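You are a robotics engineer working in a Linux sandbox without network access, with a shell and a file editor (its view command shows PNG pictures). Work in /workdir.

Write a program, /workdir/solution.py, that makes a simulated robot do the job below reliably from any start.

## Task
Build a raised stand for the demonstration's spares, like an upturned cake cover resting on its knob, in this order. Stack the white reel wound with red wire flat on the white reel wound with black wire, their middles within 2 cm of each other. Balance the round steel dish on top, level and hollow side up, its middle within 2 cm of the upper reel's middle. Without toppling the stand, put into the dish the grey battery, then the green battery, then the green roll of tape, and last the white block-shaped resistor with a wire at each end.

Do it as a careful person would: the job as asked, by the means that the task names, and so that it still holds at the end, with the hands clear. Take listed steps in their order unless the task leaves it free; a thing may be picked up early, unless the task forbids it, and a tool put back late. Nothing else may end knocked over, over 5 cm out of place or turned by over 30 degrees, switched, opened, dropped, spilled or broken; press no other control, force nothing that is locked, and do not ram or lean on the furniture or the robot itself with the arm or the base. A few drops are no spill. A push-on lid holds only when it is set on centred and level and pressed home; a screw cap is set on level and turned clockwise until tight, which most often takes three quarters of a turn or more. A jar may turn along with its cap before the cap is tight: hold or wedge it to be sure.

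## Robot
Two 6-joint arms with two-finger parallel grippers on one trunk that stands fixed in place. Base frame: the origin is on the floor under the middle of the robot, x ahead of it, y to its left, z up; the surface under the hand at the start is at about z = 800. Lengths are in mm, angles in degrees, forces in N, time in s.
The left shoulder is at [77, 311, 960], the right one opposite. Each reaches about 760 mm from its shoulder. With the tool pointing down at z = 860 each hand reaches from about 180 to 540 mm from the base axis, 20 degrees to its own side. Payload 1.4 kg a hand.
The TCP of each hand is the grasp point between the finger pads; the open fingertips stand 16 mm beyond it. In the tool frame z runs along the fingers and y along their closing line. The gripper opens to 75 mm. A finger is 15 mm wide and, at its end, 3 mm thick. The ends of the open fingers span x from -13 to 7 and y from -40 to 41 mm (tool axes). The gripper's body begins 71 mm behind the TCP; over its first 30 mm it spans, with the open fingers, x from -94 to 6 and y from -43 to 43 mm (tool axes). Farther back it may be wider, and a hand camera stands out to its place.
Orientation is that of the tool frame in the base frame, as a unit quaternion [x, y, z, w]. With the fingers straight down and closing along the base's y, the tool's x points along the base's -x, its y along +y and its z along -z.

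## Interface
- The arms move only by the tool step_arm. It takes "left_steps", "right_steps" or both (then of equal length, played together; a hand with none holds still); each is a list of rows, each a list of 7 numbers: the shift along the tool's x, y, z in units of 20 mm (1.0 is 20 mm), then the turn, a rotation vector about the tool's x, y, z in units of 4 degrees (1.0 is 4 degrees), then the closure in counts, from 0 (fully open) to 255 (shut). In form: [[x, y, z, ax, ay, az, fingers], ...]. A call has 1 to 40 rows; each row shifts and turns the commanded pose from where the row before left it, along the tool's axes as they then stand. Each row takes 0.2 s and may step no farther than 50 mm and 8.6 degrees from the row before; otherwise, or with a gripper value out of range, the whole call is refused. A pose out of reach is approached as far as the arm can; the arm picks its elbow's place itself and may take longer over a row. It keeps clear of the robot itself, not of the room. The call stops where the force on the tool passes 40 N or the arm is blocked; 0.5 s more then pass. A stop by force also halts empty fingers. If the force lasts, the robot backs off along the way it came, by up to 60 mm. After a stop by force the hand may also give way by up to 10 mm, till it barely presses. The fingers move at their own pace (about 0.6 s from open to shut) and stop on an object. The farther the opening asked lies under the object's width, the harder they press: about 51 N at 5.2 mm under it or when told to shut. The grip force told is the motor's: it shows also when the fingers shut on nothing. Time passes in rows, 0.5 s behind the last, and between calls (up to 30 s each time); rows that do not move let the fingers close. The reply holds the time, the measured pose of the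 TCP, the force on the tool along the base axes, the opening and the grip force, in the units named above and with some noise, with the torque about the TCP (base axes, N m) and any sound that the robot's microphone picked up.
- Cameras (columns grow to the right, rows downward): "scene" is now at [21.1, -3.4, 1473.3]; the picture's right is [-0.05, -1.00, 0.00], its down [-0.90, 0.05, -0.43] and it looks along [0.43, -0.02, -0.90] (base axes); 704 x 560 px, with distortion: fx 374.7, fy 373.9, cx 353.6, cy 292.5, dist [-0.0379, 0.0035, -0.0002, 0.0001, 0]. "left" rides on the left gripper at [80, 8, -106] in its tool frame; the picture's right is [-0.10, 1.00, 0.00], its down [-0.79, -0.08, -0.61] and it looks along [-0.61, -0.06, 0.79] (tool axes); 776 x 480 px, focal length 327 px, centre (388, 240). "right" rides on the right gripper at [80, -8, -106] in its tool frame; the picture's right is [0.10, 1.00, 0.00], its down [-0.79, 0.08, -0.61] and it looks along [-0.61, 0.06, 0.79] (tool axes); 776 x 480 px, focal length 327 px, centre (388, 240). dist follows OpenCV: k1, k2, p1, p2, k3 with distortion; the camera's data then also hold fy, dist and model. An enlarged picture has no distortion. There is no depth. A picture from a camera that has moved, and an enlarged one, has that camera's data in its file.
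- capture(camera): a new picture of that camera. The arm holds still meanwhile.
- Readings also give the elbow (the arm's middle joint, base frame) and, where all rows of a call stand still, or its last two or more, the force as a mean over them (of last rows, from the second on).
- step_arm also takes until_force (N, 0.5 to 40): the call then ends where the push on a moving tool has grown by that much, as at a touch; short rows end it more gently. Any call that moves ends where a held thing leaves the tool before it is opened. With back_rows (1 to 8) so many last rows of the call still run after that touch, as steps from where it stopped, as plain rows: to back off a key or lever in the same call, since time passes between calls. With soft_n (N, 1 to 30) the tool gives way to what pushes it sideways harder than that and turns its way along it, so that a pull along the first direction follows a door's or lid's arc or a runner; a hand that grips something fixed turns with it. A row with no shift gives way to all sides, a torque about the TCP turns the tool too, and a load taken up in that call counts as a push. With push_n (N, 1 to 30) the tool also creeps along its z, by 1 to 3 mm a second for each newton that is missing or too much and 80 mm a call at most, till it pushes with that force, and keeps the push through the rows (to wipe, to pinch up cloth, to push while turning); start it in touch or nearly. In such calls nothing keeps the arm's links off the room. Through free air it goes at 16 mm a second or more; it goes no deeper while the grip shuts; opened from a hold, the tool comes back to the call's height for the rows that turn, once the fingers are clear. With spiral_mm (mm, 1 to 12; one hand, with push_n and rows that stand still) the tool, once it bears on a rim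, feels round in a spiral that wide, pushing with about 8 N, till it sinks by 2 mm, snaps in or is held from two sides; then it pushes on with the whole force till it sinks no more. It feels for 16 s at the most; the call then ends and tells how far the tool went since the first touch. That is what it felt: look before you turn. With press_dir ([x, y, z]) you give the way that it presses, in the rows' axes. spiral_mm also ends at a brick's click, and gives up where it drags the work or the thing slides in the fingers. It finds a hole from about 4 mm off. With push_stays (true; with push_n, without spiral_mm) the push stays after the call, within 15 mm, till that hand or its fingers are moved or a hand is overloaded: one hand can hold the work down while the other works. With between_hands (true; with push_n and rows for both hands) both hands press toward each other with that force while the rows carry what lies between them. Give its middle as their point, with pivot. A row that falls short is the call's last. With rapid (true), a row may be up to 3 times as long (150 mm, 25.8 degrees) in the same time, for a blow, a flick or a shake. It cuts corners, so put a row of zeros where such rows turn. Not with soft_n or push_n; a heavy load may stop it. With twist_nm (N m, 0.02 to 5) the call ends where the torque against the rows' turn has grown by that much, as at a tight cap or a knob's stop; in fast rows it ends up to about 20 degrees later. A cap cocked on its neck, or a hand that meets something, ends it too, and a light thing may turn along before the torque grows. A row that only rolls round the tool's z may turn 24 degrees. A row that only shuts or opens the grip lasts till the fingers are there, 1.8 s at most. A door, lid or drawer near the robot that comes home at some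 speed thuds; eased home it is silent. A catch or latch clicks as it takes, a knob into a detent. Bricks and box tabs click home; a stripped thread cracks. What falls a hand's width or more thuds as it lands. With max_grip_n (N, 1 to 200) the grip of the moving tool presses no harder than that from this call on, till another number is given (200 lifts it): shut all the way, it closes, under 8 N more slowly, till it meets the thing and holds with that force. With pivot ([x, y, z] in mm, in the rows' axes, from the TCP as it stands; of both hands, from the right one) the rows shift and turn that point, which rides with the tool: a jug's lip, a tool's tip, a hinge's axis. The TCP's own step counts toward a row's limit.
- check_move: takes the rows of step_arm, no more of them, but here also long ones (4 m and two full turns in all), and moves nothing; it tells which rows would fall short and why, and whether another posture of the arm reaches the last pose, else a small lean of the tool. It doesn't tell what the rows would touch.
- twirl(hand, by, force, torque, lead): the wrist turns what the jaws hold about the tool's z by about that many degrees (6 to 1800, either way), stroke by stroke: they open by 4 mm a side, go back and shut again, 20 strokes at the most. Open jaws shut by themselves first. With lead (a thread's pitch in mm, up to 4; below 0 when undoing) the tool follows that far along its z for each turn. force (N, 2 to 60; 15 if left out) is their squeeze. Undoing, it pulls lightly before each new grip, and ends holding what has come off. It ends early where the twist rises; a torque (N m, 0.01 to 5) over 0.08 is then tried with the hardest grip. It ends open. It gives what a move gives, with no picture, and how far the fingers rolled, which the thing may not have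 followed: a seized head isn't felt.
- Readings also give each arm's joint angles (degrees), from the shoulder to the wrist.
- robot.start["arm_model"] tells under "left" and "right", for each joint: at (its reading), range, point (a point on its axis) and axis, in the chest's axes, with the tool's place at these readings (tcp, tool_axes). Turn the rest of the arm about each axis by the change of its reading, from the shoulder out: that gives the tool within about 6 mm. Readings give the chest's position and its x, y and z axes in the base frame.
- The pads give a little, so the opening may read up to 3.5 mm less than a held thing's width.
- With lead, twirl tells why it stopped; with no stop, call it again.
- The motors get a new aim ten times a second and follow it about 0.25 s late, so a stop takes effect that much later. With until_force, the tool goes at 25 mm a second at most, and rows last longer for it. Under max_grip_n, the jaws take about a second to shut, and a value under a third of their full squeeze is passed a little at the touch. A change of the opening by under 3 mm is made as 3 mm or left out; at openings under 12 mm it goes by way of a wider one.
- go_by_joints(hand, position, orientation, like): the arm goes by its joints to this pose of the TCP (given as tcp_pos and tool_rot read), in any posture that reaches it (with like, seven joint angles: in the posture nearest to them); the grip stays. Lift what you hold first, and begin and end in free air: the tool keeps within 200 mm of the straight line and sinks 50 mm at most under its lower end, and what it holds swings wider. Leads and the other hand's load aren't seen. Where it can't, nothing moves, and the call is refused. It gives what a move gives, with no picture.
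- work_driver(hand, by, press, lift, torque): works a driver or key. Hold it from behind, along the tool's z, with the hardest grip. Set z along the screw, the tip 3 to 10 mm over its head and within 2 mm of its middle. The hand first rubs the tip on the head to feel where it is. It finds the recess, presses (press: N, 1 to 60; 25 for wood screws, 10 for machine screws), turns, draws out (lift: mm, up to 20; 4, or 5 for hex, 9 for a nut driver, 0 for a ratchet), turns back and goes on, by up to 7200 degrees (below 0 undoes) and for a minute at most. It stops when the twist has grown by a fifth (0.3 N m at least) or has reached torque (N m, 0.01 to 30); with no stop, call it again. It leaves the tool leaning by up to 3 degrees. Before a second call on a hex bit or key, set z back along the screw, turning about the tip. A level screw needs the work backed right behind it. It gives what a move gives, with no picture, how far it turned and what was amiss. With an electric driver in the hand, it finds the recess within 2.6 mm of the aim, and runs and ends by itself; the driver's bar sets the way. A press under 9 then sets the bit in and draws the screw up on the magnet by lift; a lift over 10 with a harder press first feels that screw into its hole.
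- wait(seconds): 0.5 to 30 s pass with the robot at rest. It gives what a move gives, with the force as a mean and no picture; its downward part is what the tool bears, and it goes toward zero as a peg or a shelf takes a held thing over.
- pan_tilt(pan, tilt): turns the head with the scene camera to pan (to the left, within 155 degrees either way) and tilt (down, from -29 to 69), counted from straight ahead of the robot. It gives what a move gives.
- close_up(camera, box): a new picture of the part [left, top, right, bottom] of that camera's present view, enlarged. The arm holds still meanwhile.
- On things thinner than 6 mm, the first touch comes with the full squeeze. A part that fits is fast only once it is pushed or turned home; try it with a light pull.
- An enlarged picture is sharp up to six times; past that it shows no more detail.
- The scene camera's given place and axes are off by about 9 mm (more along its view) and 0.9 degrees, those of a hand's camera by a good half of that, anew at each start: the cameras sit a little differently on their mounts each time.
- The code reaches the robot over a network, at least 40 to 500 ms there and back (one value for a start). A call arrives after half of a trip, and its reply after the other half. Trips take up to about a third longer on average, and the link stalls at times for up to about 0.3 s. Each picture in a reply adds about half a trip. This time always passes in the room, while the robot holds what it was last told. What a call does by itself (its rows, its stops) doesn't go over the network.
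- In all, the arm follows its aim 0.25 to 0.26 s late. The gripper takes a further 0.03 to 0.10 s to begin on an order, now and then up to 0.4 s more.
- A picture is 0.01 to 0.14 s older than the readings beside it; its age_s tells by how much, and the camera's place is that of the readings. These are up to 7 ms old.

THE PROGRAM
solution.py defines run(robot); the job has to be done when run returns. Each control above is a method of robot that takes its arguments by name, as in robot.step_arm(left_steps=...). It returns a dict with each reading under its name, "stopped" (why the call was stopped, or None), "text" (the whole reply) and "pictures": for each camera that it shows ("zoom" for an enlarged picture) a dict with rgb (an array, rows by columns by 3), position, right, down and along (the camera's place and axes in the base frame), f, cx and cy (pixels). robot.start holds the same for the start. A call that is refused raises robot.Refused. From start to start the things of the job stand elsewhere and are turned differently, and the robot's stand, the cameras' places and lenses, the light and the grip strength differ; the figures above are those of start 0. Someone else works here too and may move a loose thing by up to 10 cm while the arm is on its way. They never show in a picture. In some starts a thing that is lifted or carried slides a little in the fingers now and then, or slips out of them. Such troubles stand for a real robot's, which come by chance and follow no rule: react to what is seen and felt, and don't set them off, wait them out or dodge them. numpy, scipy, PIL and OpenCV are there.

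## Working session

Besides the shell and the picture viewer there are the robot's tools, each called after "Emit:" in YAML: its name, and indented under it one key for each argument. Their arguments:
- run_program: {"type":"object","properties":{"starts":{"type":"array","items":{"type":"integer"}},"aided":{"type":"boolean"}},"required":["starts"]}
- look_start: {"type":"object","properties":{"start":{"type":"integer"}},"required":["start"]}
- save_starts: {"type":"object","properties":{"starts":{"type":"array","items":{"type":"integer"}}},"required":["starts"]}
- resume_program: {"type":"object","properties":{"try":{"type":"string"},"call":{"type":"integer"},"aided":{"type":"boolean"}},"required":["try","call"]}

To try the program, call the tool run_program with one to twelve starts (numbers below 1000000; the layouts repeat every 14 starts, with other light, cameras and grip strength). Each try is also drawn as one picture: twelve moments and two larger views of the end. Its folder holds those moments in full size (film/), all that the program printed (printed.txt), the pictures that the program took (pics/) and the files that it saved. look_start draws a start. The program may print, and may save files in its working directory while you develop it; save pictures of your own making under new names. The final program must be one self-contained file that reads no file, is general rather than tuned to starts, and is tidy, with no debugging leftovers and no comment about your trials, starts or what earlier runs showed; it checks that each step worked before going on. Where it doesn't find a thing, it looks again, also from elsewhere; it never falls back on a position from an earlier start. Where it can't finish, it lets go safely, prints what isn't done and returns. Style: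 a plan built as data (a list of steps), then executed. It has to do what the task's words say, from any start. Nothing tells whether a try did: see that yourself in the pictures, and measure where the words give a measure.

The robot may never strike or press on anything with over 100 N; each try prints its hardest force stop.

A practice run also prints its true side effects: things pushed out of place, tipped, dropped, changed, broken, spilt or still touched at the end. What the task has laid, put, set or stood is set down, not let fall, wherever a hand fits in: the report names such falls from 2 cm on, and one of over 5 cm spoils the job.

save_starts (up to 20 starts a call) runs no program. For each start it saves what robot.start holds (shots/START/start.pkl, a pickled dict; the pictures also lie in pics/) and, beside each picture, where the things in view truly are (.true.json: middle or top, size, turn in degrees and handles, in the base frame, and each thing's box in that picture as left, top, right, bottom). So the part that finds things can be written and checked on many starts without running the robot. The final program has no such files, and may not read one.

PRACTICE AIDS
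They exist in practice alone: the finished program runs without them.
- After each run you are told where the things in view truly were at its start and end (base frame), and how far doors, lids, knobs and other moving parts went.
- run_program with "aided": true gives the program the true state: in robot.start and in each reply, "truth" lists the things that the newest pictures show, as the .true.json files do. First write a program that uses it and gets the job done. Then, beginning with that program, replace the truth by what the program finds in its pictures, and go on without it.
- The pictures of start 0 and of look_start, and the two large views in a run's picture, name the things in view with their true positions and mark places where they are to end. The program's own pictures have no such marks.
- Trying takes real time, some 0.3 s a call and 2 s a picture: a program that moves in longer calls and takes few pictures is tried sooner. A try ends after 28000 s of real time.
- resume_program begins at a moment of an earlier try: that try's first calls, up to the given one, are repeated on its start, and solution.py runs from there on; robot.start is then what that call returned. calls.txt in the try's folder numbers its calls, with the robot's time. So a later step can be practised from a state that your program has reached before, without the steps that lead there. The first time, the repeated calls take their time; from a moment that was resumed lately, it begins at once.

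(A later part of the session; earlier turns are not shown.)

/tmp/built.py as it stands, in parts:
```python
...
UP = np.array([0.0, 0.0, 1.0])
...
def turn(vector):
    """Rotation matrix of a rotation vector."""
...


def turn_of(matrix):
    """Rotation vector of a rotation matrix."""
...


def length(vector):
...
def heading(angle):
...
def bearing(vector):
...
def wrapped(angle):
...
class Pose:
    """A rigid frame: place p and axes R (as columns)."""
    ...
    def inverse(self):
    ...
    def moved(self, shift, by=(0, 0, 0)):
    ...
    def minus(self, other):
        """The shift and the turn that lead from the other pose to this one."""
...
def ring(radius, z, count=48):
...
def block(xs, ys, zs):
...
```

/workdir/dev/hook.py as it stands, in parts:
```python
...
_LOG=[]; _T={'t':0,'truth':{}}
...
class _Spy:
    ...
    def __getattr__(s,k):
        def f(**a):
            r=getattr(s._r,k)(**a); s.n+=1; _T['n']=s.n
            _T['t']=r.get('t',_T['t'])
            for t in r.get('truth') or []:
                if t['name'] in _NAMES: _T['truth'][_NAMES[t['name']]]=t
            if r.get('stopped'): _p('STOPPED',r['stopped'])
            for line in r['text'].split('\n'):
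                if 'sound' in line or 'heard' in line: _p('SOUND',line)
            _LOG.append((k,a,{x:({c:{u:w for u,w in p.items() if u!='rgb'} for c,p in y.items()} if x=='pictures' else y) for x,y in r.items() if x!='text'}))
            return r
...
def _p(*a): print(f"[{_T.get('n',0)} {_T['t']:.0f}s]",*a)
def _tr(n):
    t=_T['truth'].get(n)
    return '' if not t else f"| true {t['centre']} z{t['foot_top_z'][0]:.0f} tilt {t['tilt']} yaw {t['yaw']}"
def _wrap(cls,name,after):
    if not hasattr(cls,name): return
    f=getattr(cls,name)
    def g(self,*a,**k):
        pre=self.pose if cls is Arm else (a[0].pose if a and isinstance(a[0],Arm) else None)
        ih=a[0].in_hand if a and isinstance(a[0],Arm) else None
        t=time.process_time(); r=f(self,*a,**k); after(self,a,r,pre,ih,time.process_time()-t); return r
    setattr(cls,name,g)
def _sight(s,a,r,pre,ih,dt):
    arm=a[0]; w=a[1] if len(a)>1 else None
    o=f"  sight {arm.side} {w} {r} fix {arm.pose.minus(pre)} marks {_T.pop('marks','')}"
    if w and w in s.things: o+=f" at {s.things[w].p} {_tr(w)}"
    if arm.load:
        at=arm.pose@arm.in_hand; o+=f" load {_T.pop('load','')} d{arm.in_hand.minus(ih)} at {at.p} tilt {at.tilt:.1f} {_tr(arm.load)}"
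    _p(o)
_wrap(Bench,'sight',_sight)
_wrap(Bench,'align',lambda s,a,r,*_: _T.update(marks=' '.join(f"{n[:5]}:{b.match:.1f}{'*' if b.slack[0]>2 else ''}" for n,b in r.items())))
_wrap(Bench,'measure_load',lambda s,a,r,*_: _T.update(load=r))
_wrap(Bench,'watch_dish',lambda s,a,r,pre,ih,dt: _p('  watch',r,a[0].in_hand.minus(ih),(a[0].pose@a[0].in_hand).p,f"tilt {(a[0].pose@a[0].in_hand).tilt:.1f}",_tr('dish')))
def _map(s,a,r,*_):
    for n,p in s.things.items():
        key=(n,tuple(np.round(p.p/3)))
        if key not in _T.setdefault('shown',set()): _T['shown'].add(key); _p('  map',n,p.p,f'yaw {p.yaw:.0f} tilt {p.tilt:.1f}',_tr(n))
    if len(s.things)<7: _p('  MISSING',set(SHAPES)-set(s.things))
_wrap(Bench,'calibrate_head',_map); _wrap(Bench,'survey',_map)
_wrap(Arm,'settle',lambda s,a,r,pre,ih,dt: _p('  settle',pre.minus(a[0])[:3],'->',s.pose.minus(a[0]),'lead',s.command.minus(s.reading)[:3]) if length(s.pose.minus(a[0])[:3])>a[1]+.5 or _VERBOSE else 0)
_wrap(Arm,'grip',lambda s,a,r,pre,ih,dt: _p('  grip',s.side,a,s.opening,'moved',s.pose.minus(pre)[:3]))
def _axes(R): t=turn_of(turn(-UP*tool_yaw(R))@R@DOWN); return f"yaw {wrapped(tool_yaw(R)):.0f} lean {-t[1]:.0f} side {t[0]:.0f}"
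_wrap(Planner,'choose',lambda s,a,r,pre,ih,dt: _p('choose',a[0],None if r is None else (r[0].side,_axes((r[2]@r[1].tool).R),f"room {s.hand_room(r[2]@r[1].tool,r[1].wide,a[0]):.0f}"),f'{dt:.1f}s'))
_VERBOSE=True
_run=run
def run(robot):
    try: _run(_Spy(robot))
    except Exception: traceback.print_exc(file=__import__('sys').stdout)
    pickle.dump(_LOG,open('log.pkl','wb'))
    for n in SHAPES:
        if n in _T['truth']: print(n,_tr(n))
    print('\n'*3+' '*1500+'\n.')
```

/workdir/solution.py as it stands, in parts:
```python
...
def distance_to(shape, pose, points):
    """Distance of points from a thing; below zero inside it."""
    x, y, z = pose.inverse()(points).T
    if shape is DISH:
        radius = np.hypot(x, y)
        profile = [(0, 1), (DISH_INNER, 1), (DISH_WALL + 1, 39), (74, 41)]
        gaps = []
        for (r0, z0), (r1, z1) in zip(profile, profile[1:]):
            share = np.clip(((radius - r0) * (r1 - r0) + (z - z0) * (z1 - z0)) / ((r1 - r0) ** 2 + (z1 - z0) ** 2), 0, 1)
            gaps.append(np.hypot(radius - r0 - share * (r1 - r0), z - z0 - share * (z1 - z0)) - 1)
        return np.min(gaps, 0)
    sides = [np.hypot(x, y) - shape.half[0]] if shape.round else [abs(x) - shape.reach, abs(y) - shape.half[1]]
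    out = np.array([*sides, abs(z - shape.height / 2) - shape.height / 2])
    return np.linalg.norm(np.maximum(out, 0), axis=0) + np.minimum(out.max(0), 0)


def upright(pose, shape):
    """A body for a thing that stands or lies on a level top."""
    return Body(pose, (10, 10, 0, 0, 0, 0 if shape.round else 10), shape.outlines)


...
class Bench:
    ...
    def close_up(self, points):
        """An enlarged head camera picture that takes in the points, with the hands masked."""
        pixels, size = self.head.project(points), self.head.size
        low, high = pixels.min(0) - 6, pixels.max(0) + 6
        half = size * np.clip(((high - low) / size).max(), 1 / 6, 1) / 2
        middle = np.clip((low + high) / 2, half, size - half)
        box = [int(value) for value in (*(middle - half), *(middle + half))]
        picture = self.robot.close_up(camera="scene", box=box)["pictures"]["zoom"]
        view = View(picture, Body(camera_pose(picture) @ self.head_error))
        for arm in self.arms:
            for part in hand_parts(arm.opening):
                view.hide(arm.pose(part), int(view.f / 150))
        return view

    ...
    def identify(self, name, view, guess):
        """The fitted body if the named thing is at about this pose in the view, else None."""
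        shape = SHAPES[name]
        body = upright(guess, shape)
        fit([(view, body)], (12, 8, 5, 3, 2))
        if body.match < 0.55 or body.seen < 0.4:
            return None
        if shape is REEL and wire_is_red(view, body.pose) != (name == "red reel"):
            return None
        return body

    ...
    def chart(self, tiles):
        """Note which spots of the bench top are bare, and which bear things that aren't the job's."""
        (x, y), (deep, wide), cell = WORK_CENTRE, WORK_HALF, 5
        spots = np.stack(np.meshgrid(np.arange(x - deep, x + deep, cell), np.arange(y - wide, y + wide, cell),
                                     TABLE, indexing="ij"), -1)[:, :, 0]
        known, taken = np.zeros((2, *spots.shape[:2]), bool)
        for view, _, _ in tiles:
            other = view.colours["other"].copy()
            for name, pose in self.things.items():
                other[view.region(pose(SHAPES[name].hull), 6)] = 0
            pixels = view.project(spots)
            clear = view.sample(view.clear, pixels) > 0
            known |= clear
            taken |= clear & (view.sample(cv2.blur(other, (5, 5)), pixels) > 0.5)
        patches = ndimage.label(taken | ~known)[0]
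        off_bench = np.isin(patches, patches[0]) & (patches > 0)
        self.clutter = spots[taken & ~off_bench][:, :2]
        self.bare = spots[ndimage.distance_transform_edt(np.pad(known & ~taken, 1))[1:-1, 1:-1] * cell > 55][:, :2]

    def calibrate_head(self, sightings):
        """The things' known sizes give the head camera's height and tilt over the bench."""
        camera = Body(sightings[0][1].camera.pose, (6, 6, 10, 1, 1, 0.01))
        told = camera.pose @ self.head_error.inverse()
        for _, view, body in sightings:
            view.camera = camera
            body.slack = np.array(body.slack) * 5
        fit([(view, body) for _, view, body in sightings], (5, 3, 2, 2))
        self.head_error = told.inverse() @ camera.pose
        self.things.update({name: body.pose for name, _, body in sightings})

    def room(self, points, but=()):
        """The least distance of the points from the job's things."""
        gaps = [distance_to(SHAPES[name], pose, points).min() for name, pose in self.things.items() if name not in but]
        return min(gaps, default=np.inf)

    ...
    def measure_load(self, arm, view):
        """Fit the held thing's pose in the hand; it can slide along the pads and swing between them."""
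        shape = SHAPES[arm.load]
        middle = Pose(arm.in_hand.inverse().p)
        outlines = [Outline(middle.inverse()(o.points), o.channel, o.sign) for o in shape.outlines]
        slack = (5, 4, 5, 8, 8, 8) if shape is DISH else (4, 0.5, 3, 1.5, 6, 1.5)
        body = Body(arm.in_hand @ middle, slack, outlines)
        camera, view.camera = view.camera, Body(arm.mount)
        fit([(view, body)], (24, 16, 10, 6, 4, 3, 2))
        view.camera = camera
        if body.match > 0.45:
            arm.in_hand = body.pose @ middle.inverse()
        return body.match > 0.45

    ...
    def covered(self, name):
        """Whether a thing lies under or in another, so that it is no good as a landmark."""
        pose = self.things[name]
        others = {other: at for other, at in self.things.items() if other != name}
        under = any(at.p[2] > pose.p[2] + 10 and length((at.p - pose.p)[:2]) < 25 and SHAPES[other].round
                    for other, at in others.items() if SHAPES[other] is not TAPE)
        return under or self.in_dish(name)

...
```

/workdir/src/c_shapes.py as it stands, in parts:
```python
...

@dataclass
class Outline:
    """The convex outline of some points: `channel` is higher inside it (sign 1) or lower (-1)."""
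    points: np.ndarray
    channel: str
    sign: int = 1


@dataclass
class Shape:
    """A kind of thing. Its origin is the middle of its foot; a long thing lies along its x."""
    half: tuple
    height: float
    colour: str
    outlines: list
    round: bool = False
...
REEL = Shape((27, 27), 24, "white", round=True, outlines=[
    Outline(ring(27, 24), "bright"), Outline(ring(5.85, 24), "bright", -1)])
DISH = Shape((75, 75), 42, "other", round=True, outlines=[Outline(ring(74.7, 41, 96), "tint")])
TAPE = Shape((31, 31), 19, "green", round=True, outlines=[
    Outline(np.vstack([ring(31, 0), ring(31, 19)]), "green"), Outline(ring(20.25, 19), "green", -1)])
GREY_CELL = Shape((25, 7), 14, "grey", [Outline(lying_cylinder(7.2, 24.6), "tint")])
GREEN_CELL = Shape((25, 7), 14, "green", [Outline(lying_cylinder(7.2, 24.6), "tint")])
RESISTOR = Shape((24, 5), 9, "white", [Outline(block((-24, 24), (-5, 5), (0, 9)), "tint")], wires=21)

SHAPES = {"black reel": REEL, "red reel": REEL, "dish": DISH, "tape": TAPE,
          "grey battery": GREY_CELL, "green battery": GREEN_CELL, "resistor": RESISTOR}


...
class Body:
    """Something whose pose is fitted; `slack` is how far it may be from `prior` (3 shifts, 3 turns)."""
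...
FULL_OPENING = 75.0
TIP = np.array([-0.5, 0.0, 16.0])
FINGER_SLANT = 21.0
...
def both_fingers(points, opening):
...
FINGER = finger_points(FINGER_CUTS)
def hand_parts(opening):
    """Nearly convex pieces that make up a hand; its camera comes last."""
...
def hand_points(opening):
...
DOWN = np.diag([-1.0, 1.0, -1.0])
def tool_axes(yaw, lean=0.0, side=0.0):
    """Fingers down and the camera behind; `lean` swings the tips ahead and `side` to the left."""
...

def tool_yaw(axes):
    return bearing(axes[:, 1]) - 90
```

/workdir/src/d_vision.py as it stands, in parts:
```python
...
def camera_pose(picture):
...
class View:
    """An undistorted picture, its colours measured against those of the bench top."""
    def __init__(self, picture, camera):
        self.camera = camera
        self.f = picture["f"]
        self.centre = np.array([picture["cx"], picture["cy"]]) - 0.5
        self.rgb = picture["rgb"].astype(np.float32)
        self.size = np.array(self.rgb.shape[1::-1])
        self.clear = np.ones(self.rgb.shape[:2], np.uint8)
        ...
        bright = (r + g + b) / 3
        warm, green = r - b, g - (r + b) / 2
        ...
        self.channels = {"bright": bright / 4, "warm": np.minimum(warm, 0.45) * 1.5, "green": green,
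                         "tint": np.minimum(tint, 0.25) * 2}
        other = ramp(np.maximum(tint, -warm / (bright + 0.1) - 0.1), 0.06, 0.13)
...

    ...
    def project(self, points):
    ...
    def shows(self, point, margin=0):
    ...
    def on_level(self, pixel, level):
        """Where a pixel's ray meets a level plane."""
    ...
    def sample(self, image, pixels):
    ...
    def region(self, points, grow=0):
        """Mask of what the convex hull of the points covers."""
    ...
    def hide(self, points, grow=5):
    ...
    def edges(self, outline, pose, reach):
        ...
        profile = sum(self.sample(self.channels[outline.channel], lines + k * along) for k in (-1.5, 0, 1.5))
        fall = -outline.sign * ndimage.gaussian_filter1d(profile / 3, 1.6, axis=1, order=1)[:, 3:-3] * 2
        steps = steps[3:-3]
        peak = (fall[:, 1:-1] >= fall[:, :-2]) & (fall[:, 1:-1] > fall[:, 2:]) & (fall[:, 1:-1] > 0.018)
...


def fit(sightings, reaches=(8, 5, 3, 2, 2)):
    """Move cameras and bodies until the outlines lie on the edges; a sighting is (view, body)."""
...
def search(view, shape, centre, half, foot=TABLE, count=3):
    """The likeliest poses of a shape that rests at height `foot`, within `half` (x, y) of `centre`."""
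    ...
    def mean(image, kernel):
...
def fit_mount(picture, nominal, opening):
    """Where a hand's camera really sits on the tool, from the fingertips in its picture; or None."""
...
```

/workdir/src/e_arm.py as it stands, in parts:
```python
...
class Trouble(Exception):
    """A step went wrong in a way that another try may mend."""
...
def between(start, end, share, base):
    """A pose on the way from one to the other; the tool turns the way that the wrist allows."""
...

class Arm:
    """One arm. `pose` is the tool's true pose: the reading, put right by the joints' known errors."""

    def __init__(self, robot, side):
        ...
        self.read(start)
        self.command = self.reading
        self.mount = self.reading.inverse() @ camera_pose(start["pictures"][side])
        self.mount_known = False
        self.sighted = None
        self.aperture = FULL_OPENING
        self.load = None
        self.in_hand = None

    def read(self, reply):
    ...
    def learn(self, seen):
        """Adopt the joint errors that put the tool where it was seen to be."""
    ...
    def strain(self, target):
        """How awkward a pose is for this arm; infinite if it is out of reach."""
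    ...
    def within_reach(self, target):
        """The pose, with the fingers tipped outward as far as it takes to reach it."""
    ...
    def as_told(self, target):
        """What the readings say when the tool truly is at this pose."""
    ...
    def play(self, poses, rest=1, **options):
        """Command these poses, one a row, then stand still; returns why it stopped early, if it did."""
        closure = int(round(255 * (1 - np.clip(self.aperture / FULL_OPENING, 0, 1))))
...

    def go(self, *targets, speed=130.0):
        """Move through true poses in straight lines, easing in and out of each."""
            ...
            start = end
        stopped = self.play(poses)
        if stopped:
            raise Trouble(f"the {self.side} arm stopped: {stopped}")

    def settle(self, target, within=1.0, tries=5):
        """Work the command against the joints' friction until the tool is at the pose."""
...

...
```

View /tmp/m.png

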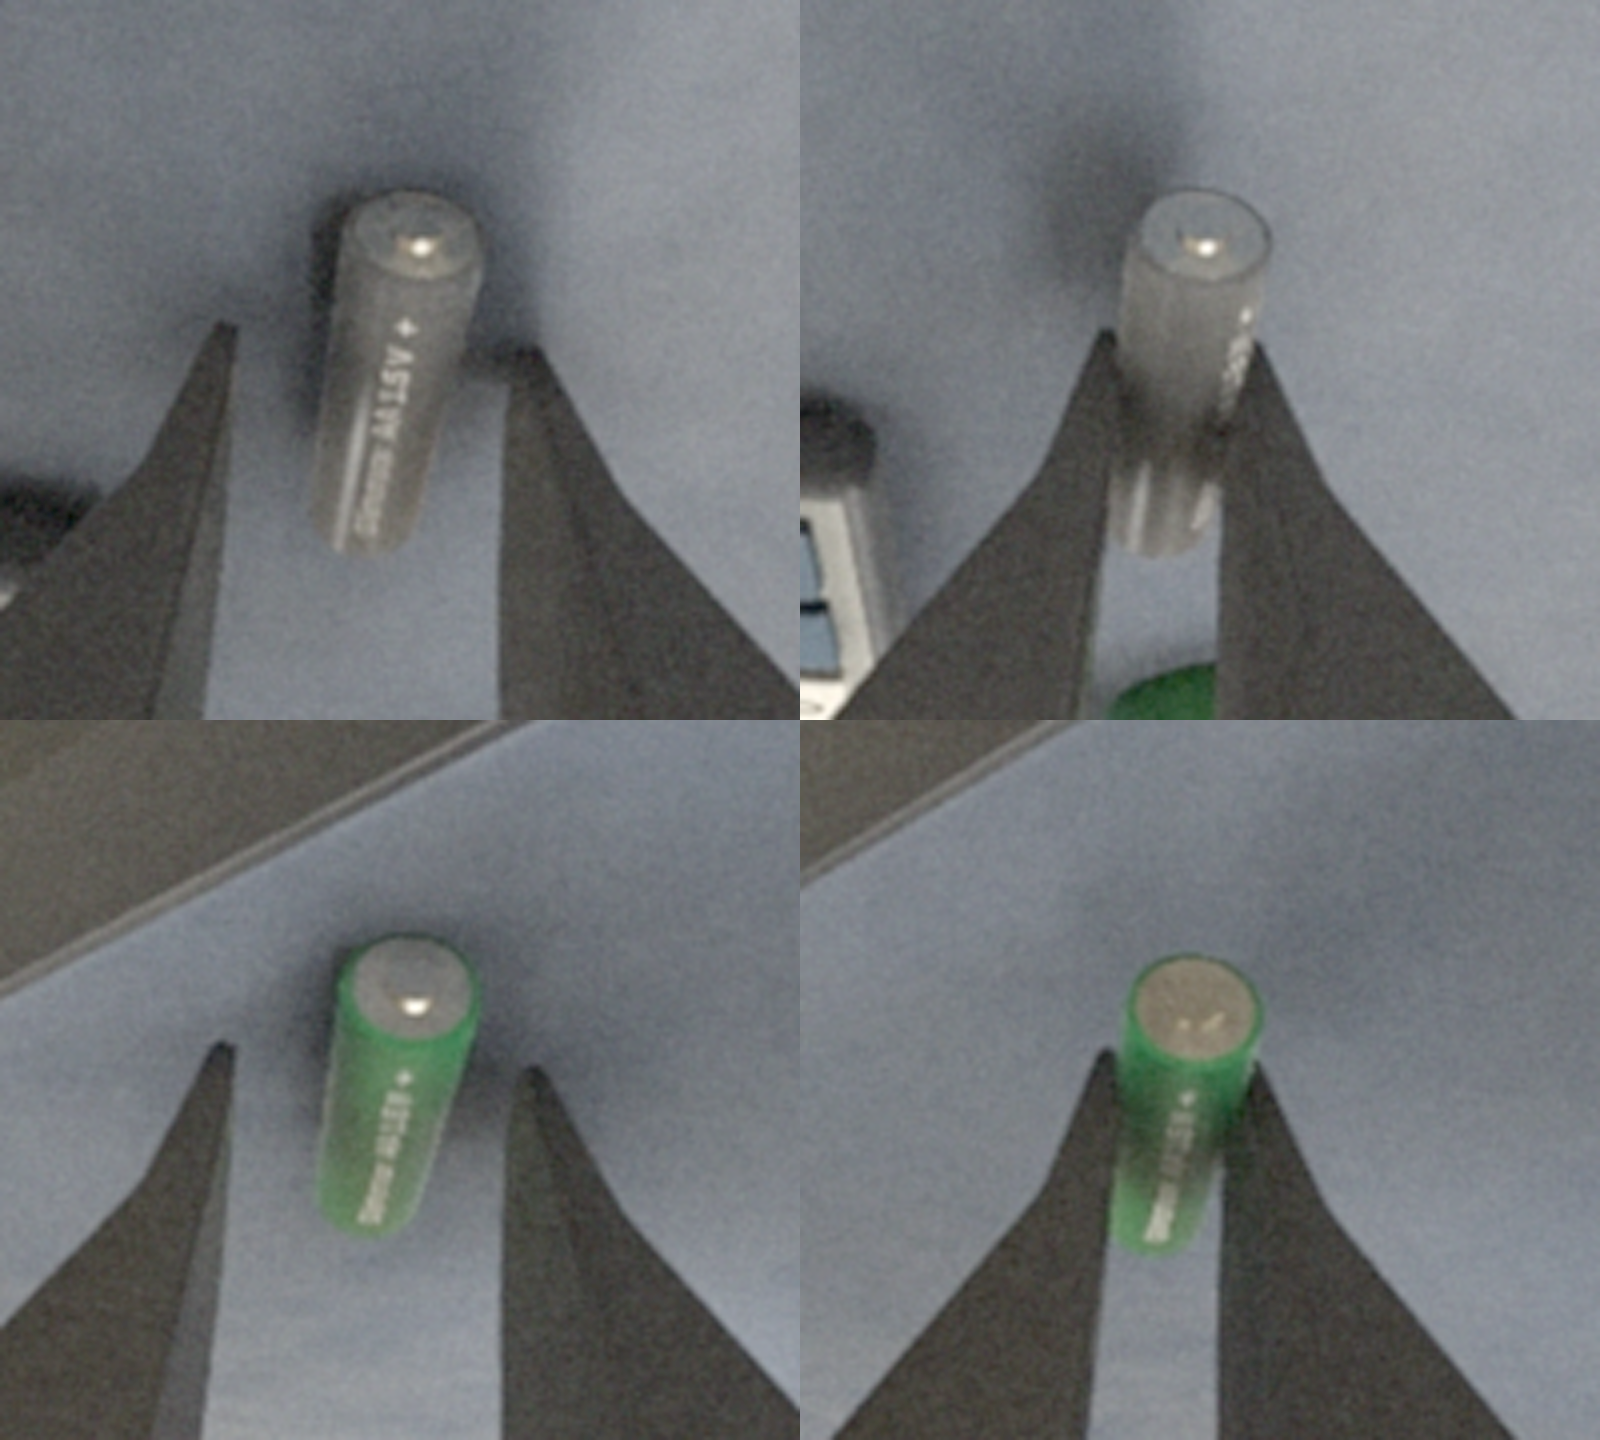

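```bash
cd /workdir && cp -r src src_v1 && python3 - <<'E'
import re
def sub(path,old,new):
    s=open(path).read(); assert s.count(old)==1,(path,old,s.count(old)); open(path,'w').write(s.replace(old,new))
# shapes
sub('src/c_shapes.py','''    """The convex outline of some points: `channel` is higher inside it (sign 1) or lower (-1)."""''',
'''    """The convex outline of some points: `channel` is higher inside it (sign 1), lower (-1) or either (0)."""''')
sub('src/c_shapes.py','''DISH = Shape((75, 75), 42, "other", round=True, outlines=[Outline(ring(74.7, 41, 96), "tint")])''',
'''DISH = Shape((75, 75), 42, "other", round=True, outlines=[
    Outline(np.vstack([ring(74.7, z, 96) for z in (40.4, 41.6)]), "tint")])''')
sub('src/c_shapes.py','''SHAPES = {"black reel": REEL, "red reel": REEL, "dish": DISH, "tape": TAPE,
          "grey battery": GREY_CELL, "green battery": GREEN_CELL, "resistor": RESISTOR}
''','''SHAPES = {"dish": DISH, "red reel": REEL, "black reel": REEL, "tape": TAPE,
          "green battery": GREEN_CELL, "grey battery": GREY_CELL, "resistor": RESISTOR}
SPARES = ("grey battery", "green battery", "tape", "resistor")

# The dish stands on a narrow foot. Its floor's height and radius, and the slope of its wall:
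DISH_FOOT, DISH_FLOOR, DISH_INNER, DISH_SLOPE = 45.0, 11.0, 63.0, 18.0
DISH_PROFILE = [(0, 1), (DISH_FOOT, 1), (DISH_FOOT, 10), (0, 10), (DISH_INNER + 1, 10), (71, 39), (74, 41)]
''')
sub('src/c_shapes.py','''def tool_yaw(axes):
    return bearing(axes[:, 1]) - 90
''','''def tool_yaw(axes):
    return bearing(axes[:, 1]) - 90


def lifted(tool, height):
    """The tool drawn up by that much, in the plane of its pads."""
    across = tool.R[:, 1]
    way = UP - across * across[2]
    return tool.moved(way / way[2] * height)
''')
# vision: edges of either sign
sub('src/d_vision.py','''                         "tint": np.minimum(tint, 0.25) * 2}''','''                         "tint": np.minimum(tint, 0.25) * 2, "any": np.log(cv2.merge([r, g, b]) + 0.25) / 2}''')
sub('src/d_vision.py','''        fall = -outline.sign * ndimage.gaussian_filter1d(profile / 3, 1.6, axis=1, order=1)[:, 3:-3] * 2
''','''        rise = ndimage.gaussian_filter1d(profile / 3, 1.6, axis=1, order=1)[:, 3:-3] * 2
        fall = -outline.sign * rise if outline.sign else np.linalg.norm(rise, axis=2)
''')
# arm
s=open('src/e_arm.py').read()
i=s.index('    def settle(');
s=s[:i]+'''    def settle(self, target, within=1.0):
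        """Work the command against the joints' friction until the tool is at the pose.

        Returns True if it came down on something first; it then presses no more than it did at that touch.
        """
        aim = self.as_told(target)
        moving = self.command, self.reading
        for _ in range(6):
            miss = aim.minus(self.reading)
            if length(miss[:3]) < within and length(miss[3:]) < 0.8 * within:
                break
            lead = self.command.moved(0.88 * miss[:3], 0.7 * miss[3:]).minus(aim)
            self.glide(aim.moved(np.clip(lead[:3], -16, 16), np.clip(lead[3:], -4, 4)))
            if abs(self.reading.p[2] - moving[1].p[2]) > 0.7:
                moving = self.command, self.reading
            elif self.command.p[2] < moving[0].p[2] - 5 and self.command.p[2] < self.reading.p[2] - 9:
                self.glide(moving[0])
                return True
        return False

    def glide(self, command):
        """Shift the command slowly by a short way."""
        step = command.minus(self.command)
        count = int(max(length(step[:3]) / 8, length(step[3:]) / 3)) + 1
        self.play([self.command.moved(*np.split(step * (k + 1) / count, 2)) for k in range(count)])

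    def grip(self, aperture, force=200):
        self.aperture = aperture
        self.play([], rest=3, max_grip_n=force)

    def park(self):
        """Stand aside, high above the bench and out of the head camera's way."""
        outward = np.sign(self.chain.base[1])
        target = Pose(np.r_[self.chain.base[:2] + (160, 250 * outward), TABLE + 200], tool_axes(50 * outward, 10))
        if length(target.p - self.pose.p) > 40:
            above = self.within_reach(self.pose.moved(UP * max(0, TABLE + 160 - self.pose.p[2])))
            self.go(above)
            self.aperture = FULL_OPENING
            self.go(target, speed=200)
        if self.adrift:
            self.command, self.adrift = self.as_told(target), False
            orientation = Rotation.from_matrix(self.command.R).as_quat()
            self.read(self.robot.go_by_joints(hand=self.side, position=self.command.p.tolist(),
                                              orientation=orientation.tolist()))
'''
s=s.replace('''        """Command these poses, one a row, then stand still; returns why it stopped early, if it did."""''','''        """Command these poses, one a row, then stand still."""''')
s=s.replace('''                self.command = self.reading
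                return reply["stopped"]
        return None
''','''                self.command, self.adrift = self.reading, True
                raise Trouble(f"the {self.side} arm stopped: {reply['stopped']}")
''')
s=s.replace('''        stopped = self.play(poses)
        if stopped:
            raise Trouble(f"the {self.side} arm stopped: {stopped}")
''','''        self.play(poses)
''')
s=s.replace('''        self.command = self.reading
        self.mount =''','''        self.command, self.adrift = self.reading, False
        self.mount =''')
s=s.replace('''        self.load = None
        self.in_hand = None
''','''        self.load = None
''')
s=s.replace('''class Arm:
''','''@dataclass
class Load:
    """A held thing: its pose in the tool's frame, the grip on it and the pose it was taken from."""
    name: str
    in_hand: Pose
    grip: "Grip"
    home: Pose

    @property
    def shape(self):
        return SHAPES[self.name]


class Arm:
''')
open('src/e_arm.py','w').write(s)
E
cat > src/f_bench.py <<'E'


# ---------------------------------------------------------------- the map of the bench

WORK_CENTRE, WORK_HALF = (450.0, 0.0), (230.0, 570.0)
HEAD_TILT = 58
# The heights at which a thing may stand while the stand is built.
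LEVELS = {"red reel": (TABLE, TABLE + REEL.height), "dish": (TABLE, TABLE + 2 * REEL.height)}


def distance_to(shape, pose, points):
    """Distance of points from a thing; below zero inside it."""
    x, y, z = pose.inverse()(points).T
    if shape is DISH:
        flat, gaps = np.c_[np.hypot(x, y), z], []
        for start, run in zip(DISH_PROFILE, np.diff(DISH_PROFILE, axis=0)):
            share = np.clip((flat - start) @ run / (run @ run), 0, 1)
            gaps.append(np.linalg.norm(flat - start - share[:, None] * run, axis=1) - 1)
        return np.min(gaps, 0)
    sides = [np.hypot(x, y) - shape.half[0]] if shape.round else [abs(x) - shape.half[0], abs(y) - shape.half[1]]
    out = np.array([*sides, abs(z - shape.height / 2) - shape.height / 2])
    gap = np.linalg.norm(np.maximum(out, 0), axis=0) + np.minimum(out.max(0), 0)
    if shape.wires:
        gap = np.minimum(gap, np.linalg.norm([np.maximum(abs(x) - shape.reach, 0), y, z - shape.height / 2], axis=0))
    return gap


def upright(pose, shape):
    """A body for a thing that stands or lies on a level top."""
    return Body(pose, (10, 10, 0, 0, 0, 0 if shape.round else 10), shape.outlines)


def wire_is_red(view, pose):
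    winding = view.region(pose(np.vstack([ring(22, 2), ring(22, 22)]))) & ~view.region(pose(ring(27, 24)), 1)
    winding &= view.clear > 0
    return winding.sum() > 10 and view.colours["red"][winding].mean() > 0.25


def identify(name, view, guess):
    """The fitted body if the named thing is at about this pose in the view, else None."""
    shape = SHAPES[name]
    body = upright(guess, shape)
    fit([(view, body)], (12, 8, 5, 3, 2))
    if body.match < 0.55 or body.seen < 0.4:
        return None
    if shape is REEL and wire_is_red(view, body.pose) != (name == "red reel"):
        return None
    return body


def find_level(name, view, guess):
    """The fitted body of a thing that may be raised or askew: its size in the picture tells its height."""
    shape, tilt = SHAPES[name], 15 if name == "dish" else 0
    free = Body(guess, (40, 40, 40, tilt, tilt, 0), shape.outlines)
    fit([(view, free)], (30, 20, 12, 8, 5, 3, 2) if shape is DISH else (12, 8, 5, 3, 2))
    level = min(LEVELS[name], key=lambda level: abs(level - free.pose.p[2]))
    if abs(level - free.pose.p[2]) < 12 and free.pose.tilt < 5:
        top = view.on_level(view.project(free.pose(shape.height * UP)), level + shape.height)
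        return identify(name, view, Pose(top - shape.height * UP))
    return free if shape is DISH and free.match > 0.6 else None


class Bench:
    """Where the things are, as the head camera shows them."""

    def __init__(self, robot, arms):
        self.robot, self.arms = robot, arms
        self.things = {}
        self.carried = set()
        self.clutter = np.zeros((0, 2))
        self.bare = np.zeros((0, 2))
        self.head_error = None
        robot.pan_tilt(pan=0, tilt=HEAD_TILT)
        picture = robot.capture(camera="scene")["pictures"]["scene"]
        self.head = View(picture, Body(camera_pose(picture)))

    def close_up(self, points):
        """An enlarged head camera picture that takes in the points, with the hands masked."""
        pixels, size = self.head.project(points), self.head.size
        low, high = pixels.min(0) - 6, pixels.max(0) + 6
        half = size * np.clip(((high - low) / size).max(), 1 / 6, 1) / 2
        middle = np.clip((low + high) / 2, half, size - half)
        box = [int(value) for value in (*(middle - half), *(middle + half))]
        picture = self.robot.close_up(camera="scene", box=box)["pictures"]["zoom"]
        view = View(picture, Body(camera_pose(picture) @ (self.head_error or Pose())))
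        for arm in self.arms:
            for part in hand_parts(arm.opening):
                view.hide(arm.pose(part), int(view.f / 150))
        return view

    def close_up_of(self, shape, pose):
        return self.close_up(pose(shape.hull * (1.25, 1.25, 1)))

    def overview(self):
        """Three enlarged pictures that cover the bench in front of the robot, and the patch that each is for."""
        (x, y), (deep, wide) = WORK_CENTRE, WORK_HALF
        for middle in (y + wide / 1.5, y, y - wide / 1.5):
            patch = block((x - deep, x + deep), (middle - wide / 3 - 50, middle + wide / 3 + 50), (TABLE,))
            yield self.close_up(patch), (x, middle), (deep, wide / 3)

    def survey(self):
        """Map everything anew. What the stand hides stays where it was last seen."""
        tiles, sightings = list(self.overview()), []
        last, self.things = self.things, {}
        for name in SHAPES:
            above = self.things.get({"red reel": "dish", "black reel": "red reel"}.get(name))
            if above and abs(above.p[2] - TABLE - REEL.height * (2 if name == "red reel" else 1)) < 1:
                below = Pose(above.p - REEL.height * UP)
                self.things[name] = last[name] if name in last and length(last[name].p - below.p) < 25 else below
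            elif name in self.carried and "dish" in self.things and (pose := self.find_in_dish(name, last.get(name))):
                self.things[name] = pose
            elif sighting := self.find(name, tiles, last.get(name)):
                self.things[name] = sighting[1].pose
                sightings.append((name, *sighting))
            elif name in last and self.behind_dish(name, last[name]):
                self.things[name] = last[name]
        if self.head_error is None and len(sightings) > 3:
            self.calibrate_head(sightings)
        self.chart(tiles)

    def guesses(self, name, tiles, last):
        """Poses worth a closer look: where the thing last was, then where the overview shows its like."""
        shape = SHAPES[name]
        if last and (name in LEVELS or last.p[2] < TABLE + 1):
            yield last
        found = [guess for view, centre, half in tiles for guess in search(view, shape, centre, half)]
        for _, guess in sorted(found, key=lambda guess: -guess[0])[:5]:
            if self.room(guess(shape.height / 2 * UP)[None]) > 2:
                seen = (identify(name, view, guess) for view, _, _ in tiles if view.shows(guess.p))
                body = next(filter(None, seen), None)
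                if body or shape is DISH:
                    yield body.pose if body else guess

    def find(self, name, tiles, last):
        """A close-up that shows the thing, and its body fitted there; None if it isn't found."""
        for guess in self.guesses(name, tiles, last):
            view = self.close_up_of(SHAPES[name], guess)
            if name != "dish" and "dish" in self.things:
                view.hide(self.things["dish"](DISH.hull), 0) if self.things["dish"].p[2] > TABLE + 1 else None
            raised = name in LEVELS and self.head_error is not None
            body = (find_level if raised else identify)(name, view, guess)
            if body:
                return view, body
        return None

    def find_in_dish(self, name, last):
        if name in SPARES and last and last.p[2] > self.things["dish"].p[2] + 5:
            return last
        return None

    def behind_dish(self, name, pose):
        """Whether the dish hides a good part of a thing from the head camera."""
        if "dish" not in self.things or name == "dish":
            return False
        thing = self.head.region(pose(SHAPES[name].hull))
        return pose.p[2] < TABLE + 1 and (thing & self.head.region(self.things["dish"](DISH.hull))).sum() > 0.3 * thing.sum()

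    def chart(self, tiles):
        """Note which spots of the bench top are bare, and which bear things that aren't the job's."""
        (x, y), (deep, wide), cell = WORK_CENTRE, WORK_HALF, 5
        spots = np.stack(np.meshgrid(np.arange(x - deep, x + deep, cell), np.arange(y - wide, y + wide, cell),
                                     TABLE, indexing="ij"), -1)[:, :, 0]
        known, taken = np.zeros((2, *spots.shape[:2]), bool)
        for view, _, _ in tiles:
            other = view.colours["other"].copy()
            for name, pose in self.things.items():
                other[view.region(pose(SHAPES[name].hull), 6)] = 0
            pixels = view.project(spots)
            clear = view.sample(view.clear, pixels) > 0
            known |= clear
            taken |= clear & (view.sample(cv2.blur(other, (5, 5)), pixels) > 0.5)
        patches = ndimage.label(taken | ~known)[0]
        off_bench = np.isin(patches, patches[0]) & (patches > 0)
        self.clutter = spots[taken & ~off_bench][:, :2]
        self.bare = spots[ndimage.distance_transform_edt(np.pad(known & ~taken, 1))[1:-1, 1:-1] * cell > 55][:, :2]

    def calibrate_head(self, sightings):
        """The things' known sizes give the head camera's height and tilt over the bench."""
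        told = sightings[0][1].camera.pose
        camera = Body(told, (6, 6, 10, 1, 1, 0.01))
        for _, view, body in sightings:
            view.camera = camera
            body.slack = np.array(body.slack) * 5
        fit([(view, body) for _, view, body in sightings], (5, 3, 2, 2))
        self.head_error = told.inverse() @ camera.pose
        self.things.update({name: body.pose for name, _, body in sightings})

    def room(self, points, but=()):
        """The least distance of the points from the job's things."""
        gaps = [distance_to(SHAPES[name], pose, points).min() for name, pose in self.things.items() if name not in but]
        return min(gaps, default=np.inf)

    def room_over_clutter(self, points, height=30):
        low = points[points[:, 2] < TABLE + height, :2]
        if not len(low) or not len(self.clutter):
            return np.inf
        return cKDTree(self.clutter).query(low)[0].min()

    def rests_on(self, name, support, within):
        """Whether a thing stands level on another, with their middles so close."""
        if not {name, support} <= self.things.keys():
            return False
        step = self.things[name].p - self.things[support].p
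        return self.things[name].tilt < 3 and abs(step[2] - SHAPES[support].height) < 3 and length(step[:2]) < within

    def in_dish(self, name):
        if name not in SPARES or not {name, "dish"} <= self.things.keys():
            return False
        local = self.things["dish"].inverse()(self.things[name].p)
        return length(local[:2]) < DISH_INNER and DISH_FLOOR / 2 < local[2] < DISH.height

    def covered(self, name):
        """Whether a thing lies under or in another, so that it is no good as a landmark."""
        return self.in_dish(name) or any(self.rests_on(other, name, 30) for other in LEVELS)


# ---------------------------------------------------------------- the hands' cameras

class Eyes:
    """Finds a hand's place in the map, and the place of what it holds."""

    def __init__(self, robot, bench):
        self.robot, self.bench = robot, bench

    def view(self, arm):
        picture = self.robot.capture(camera=arm.side)["pictures"][arm.side]
        if not arm.mount_known and arm.opening > 25 and not arm.load:
            mount = fit_mount(picture, arm.mount, arm.opening)
            arm.mount, arm.mount_known = mount or arm.mount, mount is not None
        tool = arm.pose
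        view = View(picture, Body(tool @ arm.mount))
        for part in hand_parts(arm.opening)[:6]:
            view.hide(tool(part), 4 if arm.mount_known else 20)
        return view

    def measure_load(self, arm, view):
        """Fit the held thing's pose in the hand; it can slide along the pads and swing between them."""
        load, shape = arm.load, arm.load.shape
        pads = Pose(load.in_hand.inverse().p)
        kind = (lambda o: (o.channel, o.sign)) if shape.round else (lambda o: ("any", 0))
        outlines = [Outline(pads.inverse()(o.points), *kind(o)) for o in shape.outlines]
        slack = (5, 4, 5, 8, 8, 8) if shape is DISH else (3, 0.5, 3, 1.5, 4, 1.5)
        swings = block((0, -8, 8), (0, -12, 12), (0, -8, 8)) if shape is DISH else block((0,), (0, -15, 15), (0,))
        camera, view.camera = view.camera, Body(arm.mount)
        best = None
        for swing in swings:
            body = Body((load.in_hand @ pads).moved(np.zeros(3), swing), slack, outlines)
            fit([(view, body)], (24, 16, 10, 6, 4, 3, 2) if shape.round else (10, 6, 4, 3, 2))
            if best is None or body.match > best.match + 0.05:
                best = body
            if best.match > 0.75:
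                break
        view.camera = camera
        if best.match > 0.55:
            load.in_hand = best.pose @ pads.inverse()
        return best.match

    def sight(self, arm, wanted=None):
        """Look through a hand's camera and fix the hand's place by the things that it shows.

        The wanted thing's place in the map gives way a little to the picture. Returns the names of the things seen.
        """
        bench, view = self.bench, self.view(arm)
        tool, camera = arm.pose, view.camera
        if arm.load:
            self.measure_load(arm, view)
            view.hide((tool @ arm.load.in_hand)(arm.load.shape.hull), 4)
        if arm.sighted is None:
            shift, twist = 10, 4
        else:
            change = tool.minus(arm.sighted)
            travel = length(change[:3]) + 2 * length(change[3:])
            shift, twist = 1 + travel / 120, 0.35 + travel / 500
        camera.slack = (shift,) * 3 + (twist,) * 3
        marks = {}
        for name, pose in bench.things.items():
            if view.shows(pose.p, 60) and length(pose.p - camera.pose.p) < 450 and not bench.covered(name):
                window = 12 + 12 * twist
                guesses = search(view, SHAPES[name], pose.p[:2], (window, window), pose.p[2])
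                guesses = [guess for score, guess in guesses if score > 0.45 and length(guess.p - pose.p) < 1.5 * window]
                if guesses:
                    marks[name] = min(guesses, key=lambda guess: length(guess.p - pose.p))
        bodies = self.align(view, marks, wanted)
        if bodies:
            arm.learn(camera.pose @ arm.mount.inverse())
        if wanted in bodies:
            bench.things[wanted] = bodies[wanted].pose
        return set(bodies)

    def align(self, view, marks, wanted):
        """Fit the camera to the things that it shows; returns the bodies of those that agree with the map."""
        if not marks:
            return {}
        camera, things = view.camera, self.bench.things
        tops = np.array([SHAPES[name].height * 0.8 * UP for name in marks])
        mapped = tops + [things[name].p for name in marks]
        pixels = view.project(tops + [guess.p for guess in marks.values()])

        def misses(change):
            camera.pose = camera.prior.moved(change[:3], change[3:])
            return np.r_[(view.project(mapped) - pixels).ravel() / 2.5, change / camera.slack]

        off = misses(least_squares(misses, np.zeros(6), loss="soft_l1").x)[:-6].reshape(-1, 2)
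        bodies = {}
        for name, miss in zip(marks, off):
            shape, pose = SHAPES[name], things[name]
            turned = not shape.round and abs(wrapped(2 * (marks[name].yaw - pose.yaw))) > 40
            if length(miss) < 4 and not turned:
                give = 1.5 if name == wanted else 0.8
                bodies[name] = Body(pose, (give, give, 0, 0, 0, 0 if shape.round else 3 * give), shape.outlines)
        for reaches in ((10, 7, 5, 3), (3, 2, 2)):
            if bodies:
                fit([(view, body) for body in bodies.values()], reaches)
            bodies = {name: body for name, body in bodies.items() if body.match > 0.45 and body.seen > 0.15}
        if not bodies:
            camera.pose = camera.prior
        return bodies

    def watch_dish(self, arm):
        """Fix the hand's place by the dish in it, with the head camera: the dish hides the stand from the hand's."""
        body = Body(arm.pose @ arm.load.in_hand, (3, 3, 2, 0.7, 0.7, 0), DISH.outlines)
        fit([(self.bench.close_up_of(DISH, body.pose), body)], (30, 20, 12, 8, 5, 3, 2))
        if body.match * body.seen > 0.25:
            arm.learn(body.pose @ arm.load.in_hand.inverse())
        return body.match * body.seen

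    def look_for(self, arm, name):
        """Search all that a hand's camera shows of the bench for a thing; returns whether it was found."""
        bench, shape = self.bench, SHAPES[name]
        self.sight(arm)
        view = self.view(arm)
        for _, guess in search(view, shape, arm.pose.p[:2], (260, 260), count=6):
            if bench.room(guess(shape.height / 2 * UP)[None]) > 2 and (body := identify(name, view, guess)):
                bench.things[name] = body.pose
                return True
        return False
E
cat > src/g_plan.py <<'E'


# ---------------------------------------------------------------- choosing grips and places

# In the dish the batteries lie left and right, the tape between them and the resistor across their ends.
BATTERY_SEAT, TAPE_SEAT = 43.0, 13.0


@dataclass
class Grip:
    """A way to hold a thing: the tool in the thing's frame, and the openings before and after."""
    tool: Pose
    width: float
    wide: float
    loose: float
    cost: float


def lowest_tip(tool, opening):
    return tool(np.vstack(both_fingers(FINGER[:16], opening)))[:, 2].min()


def grips(shape):
    """The grips for a shape: the pads on its middle, the fingertips just above what it rests on."""
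    up_the_pad = -np.array([np.sin(np.radians(FINGER_SLANT)), 0, np.cos(np.radians(FINGER_SLANT))])
    if shape is DISH:
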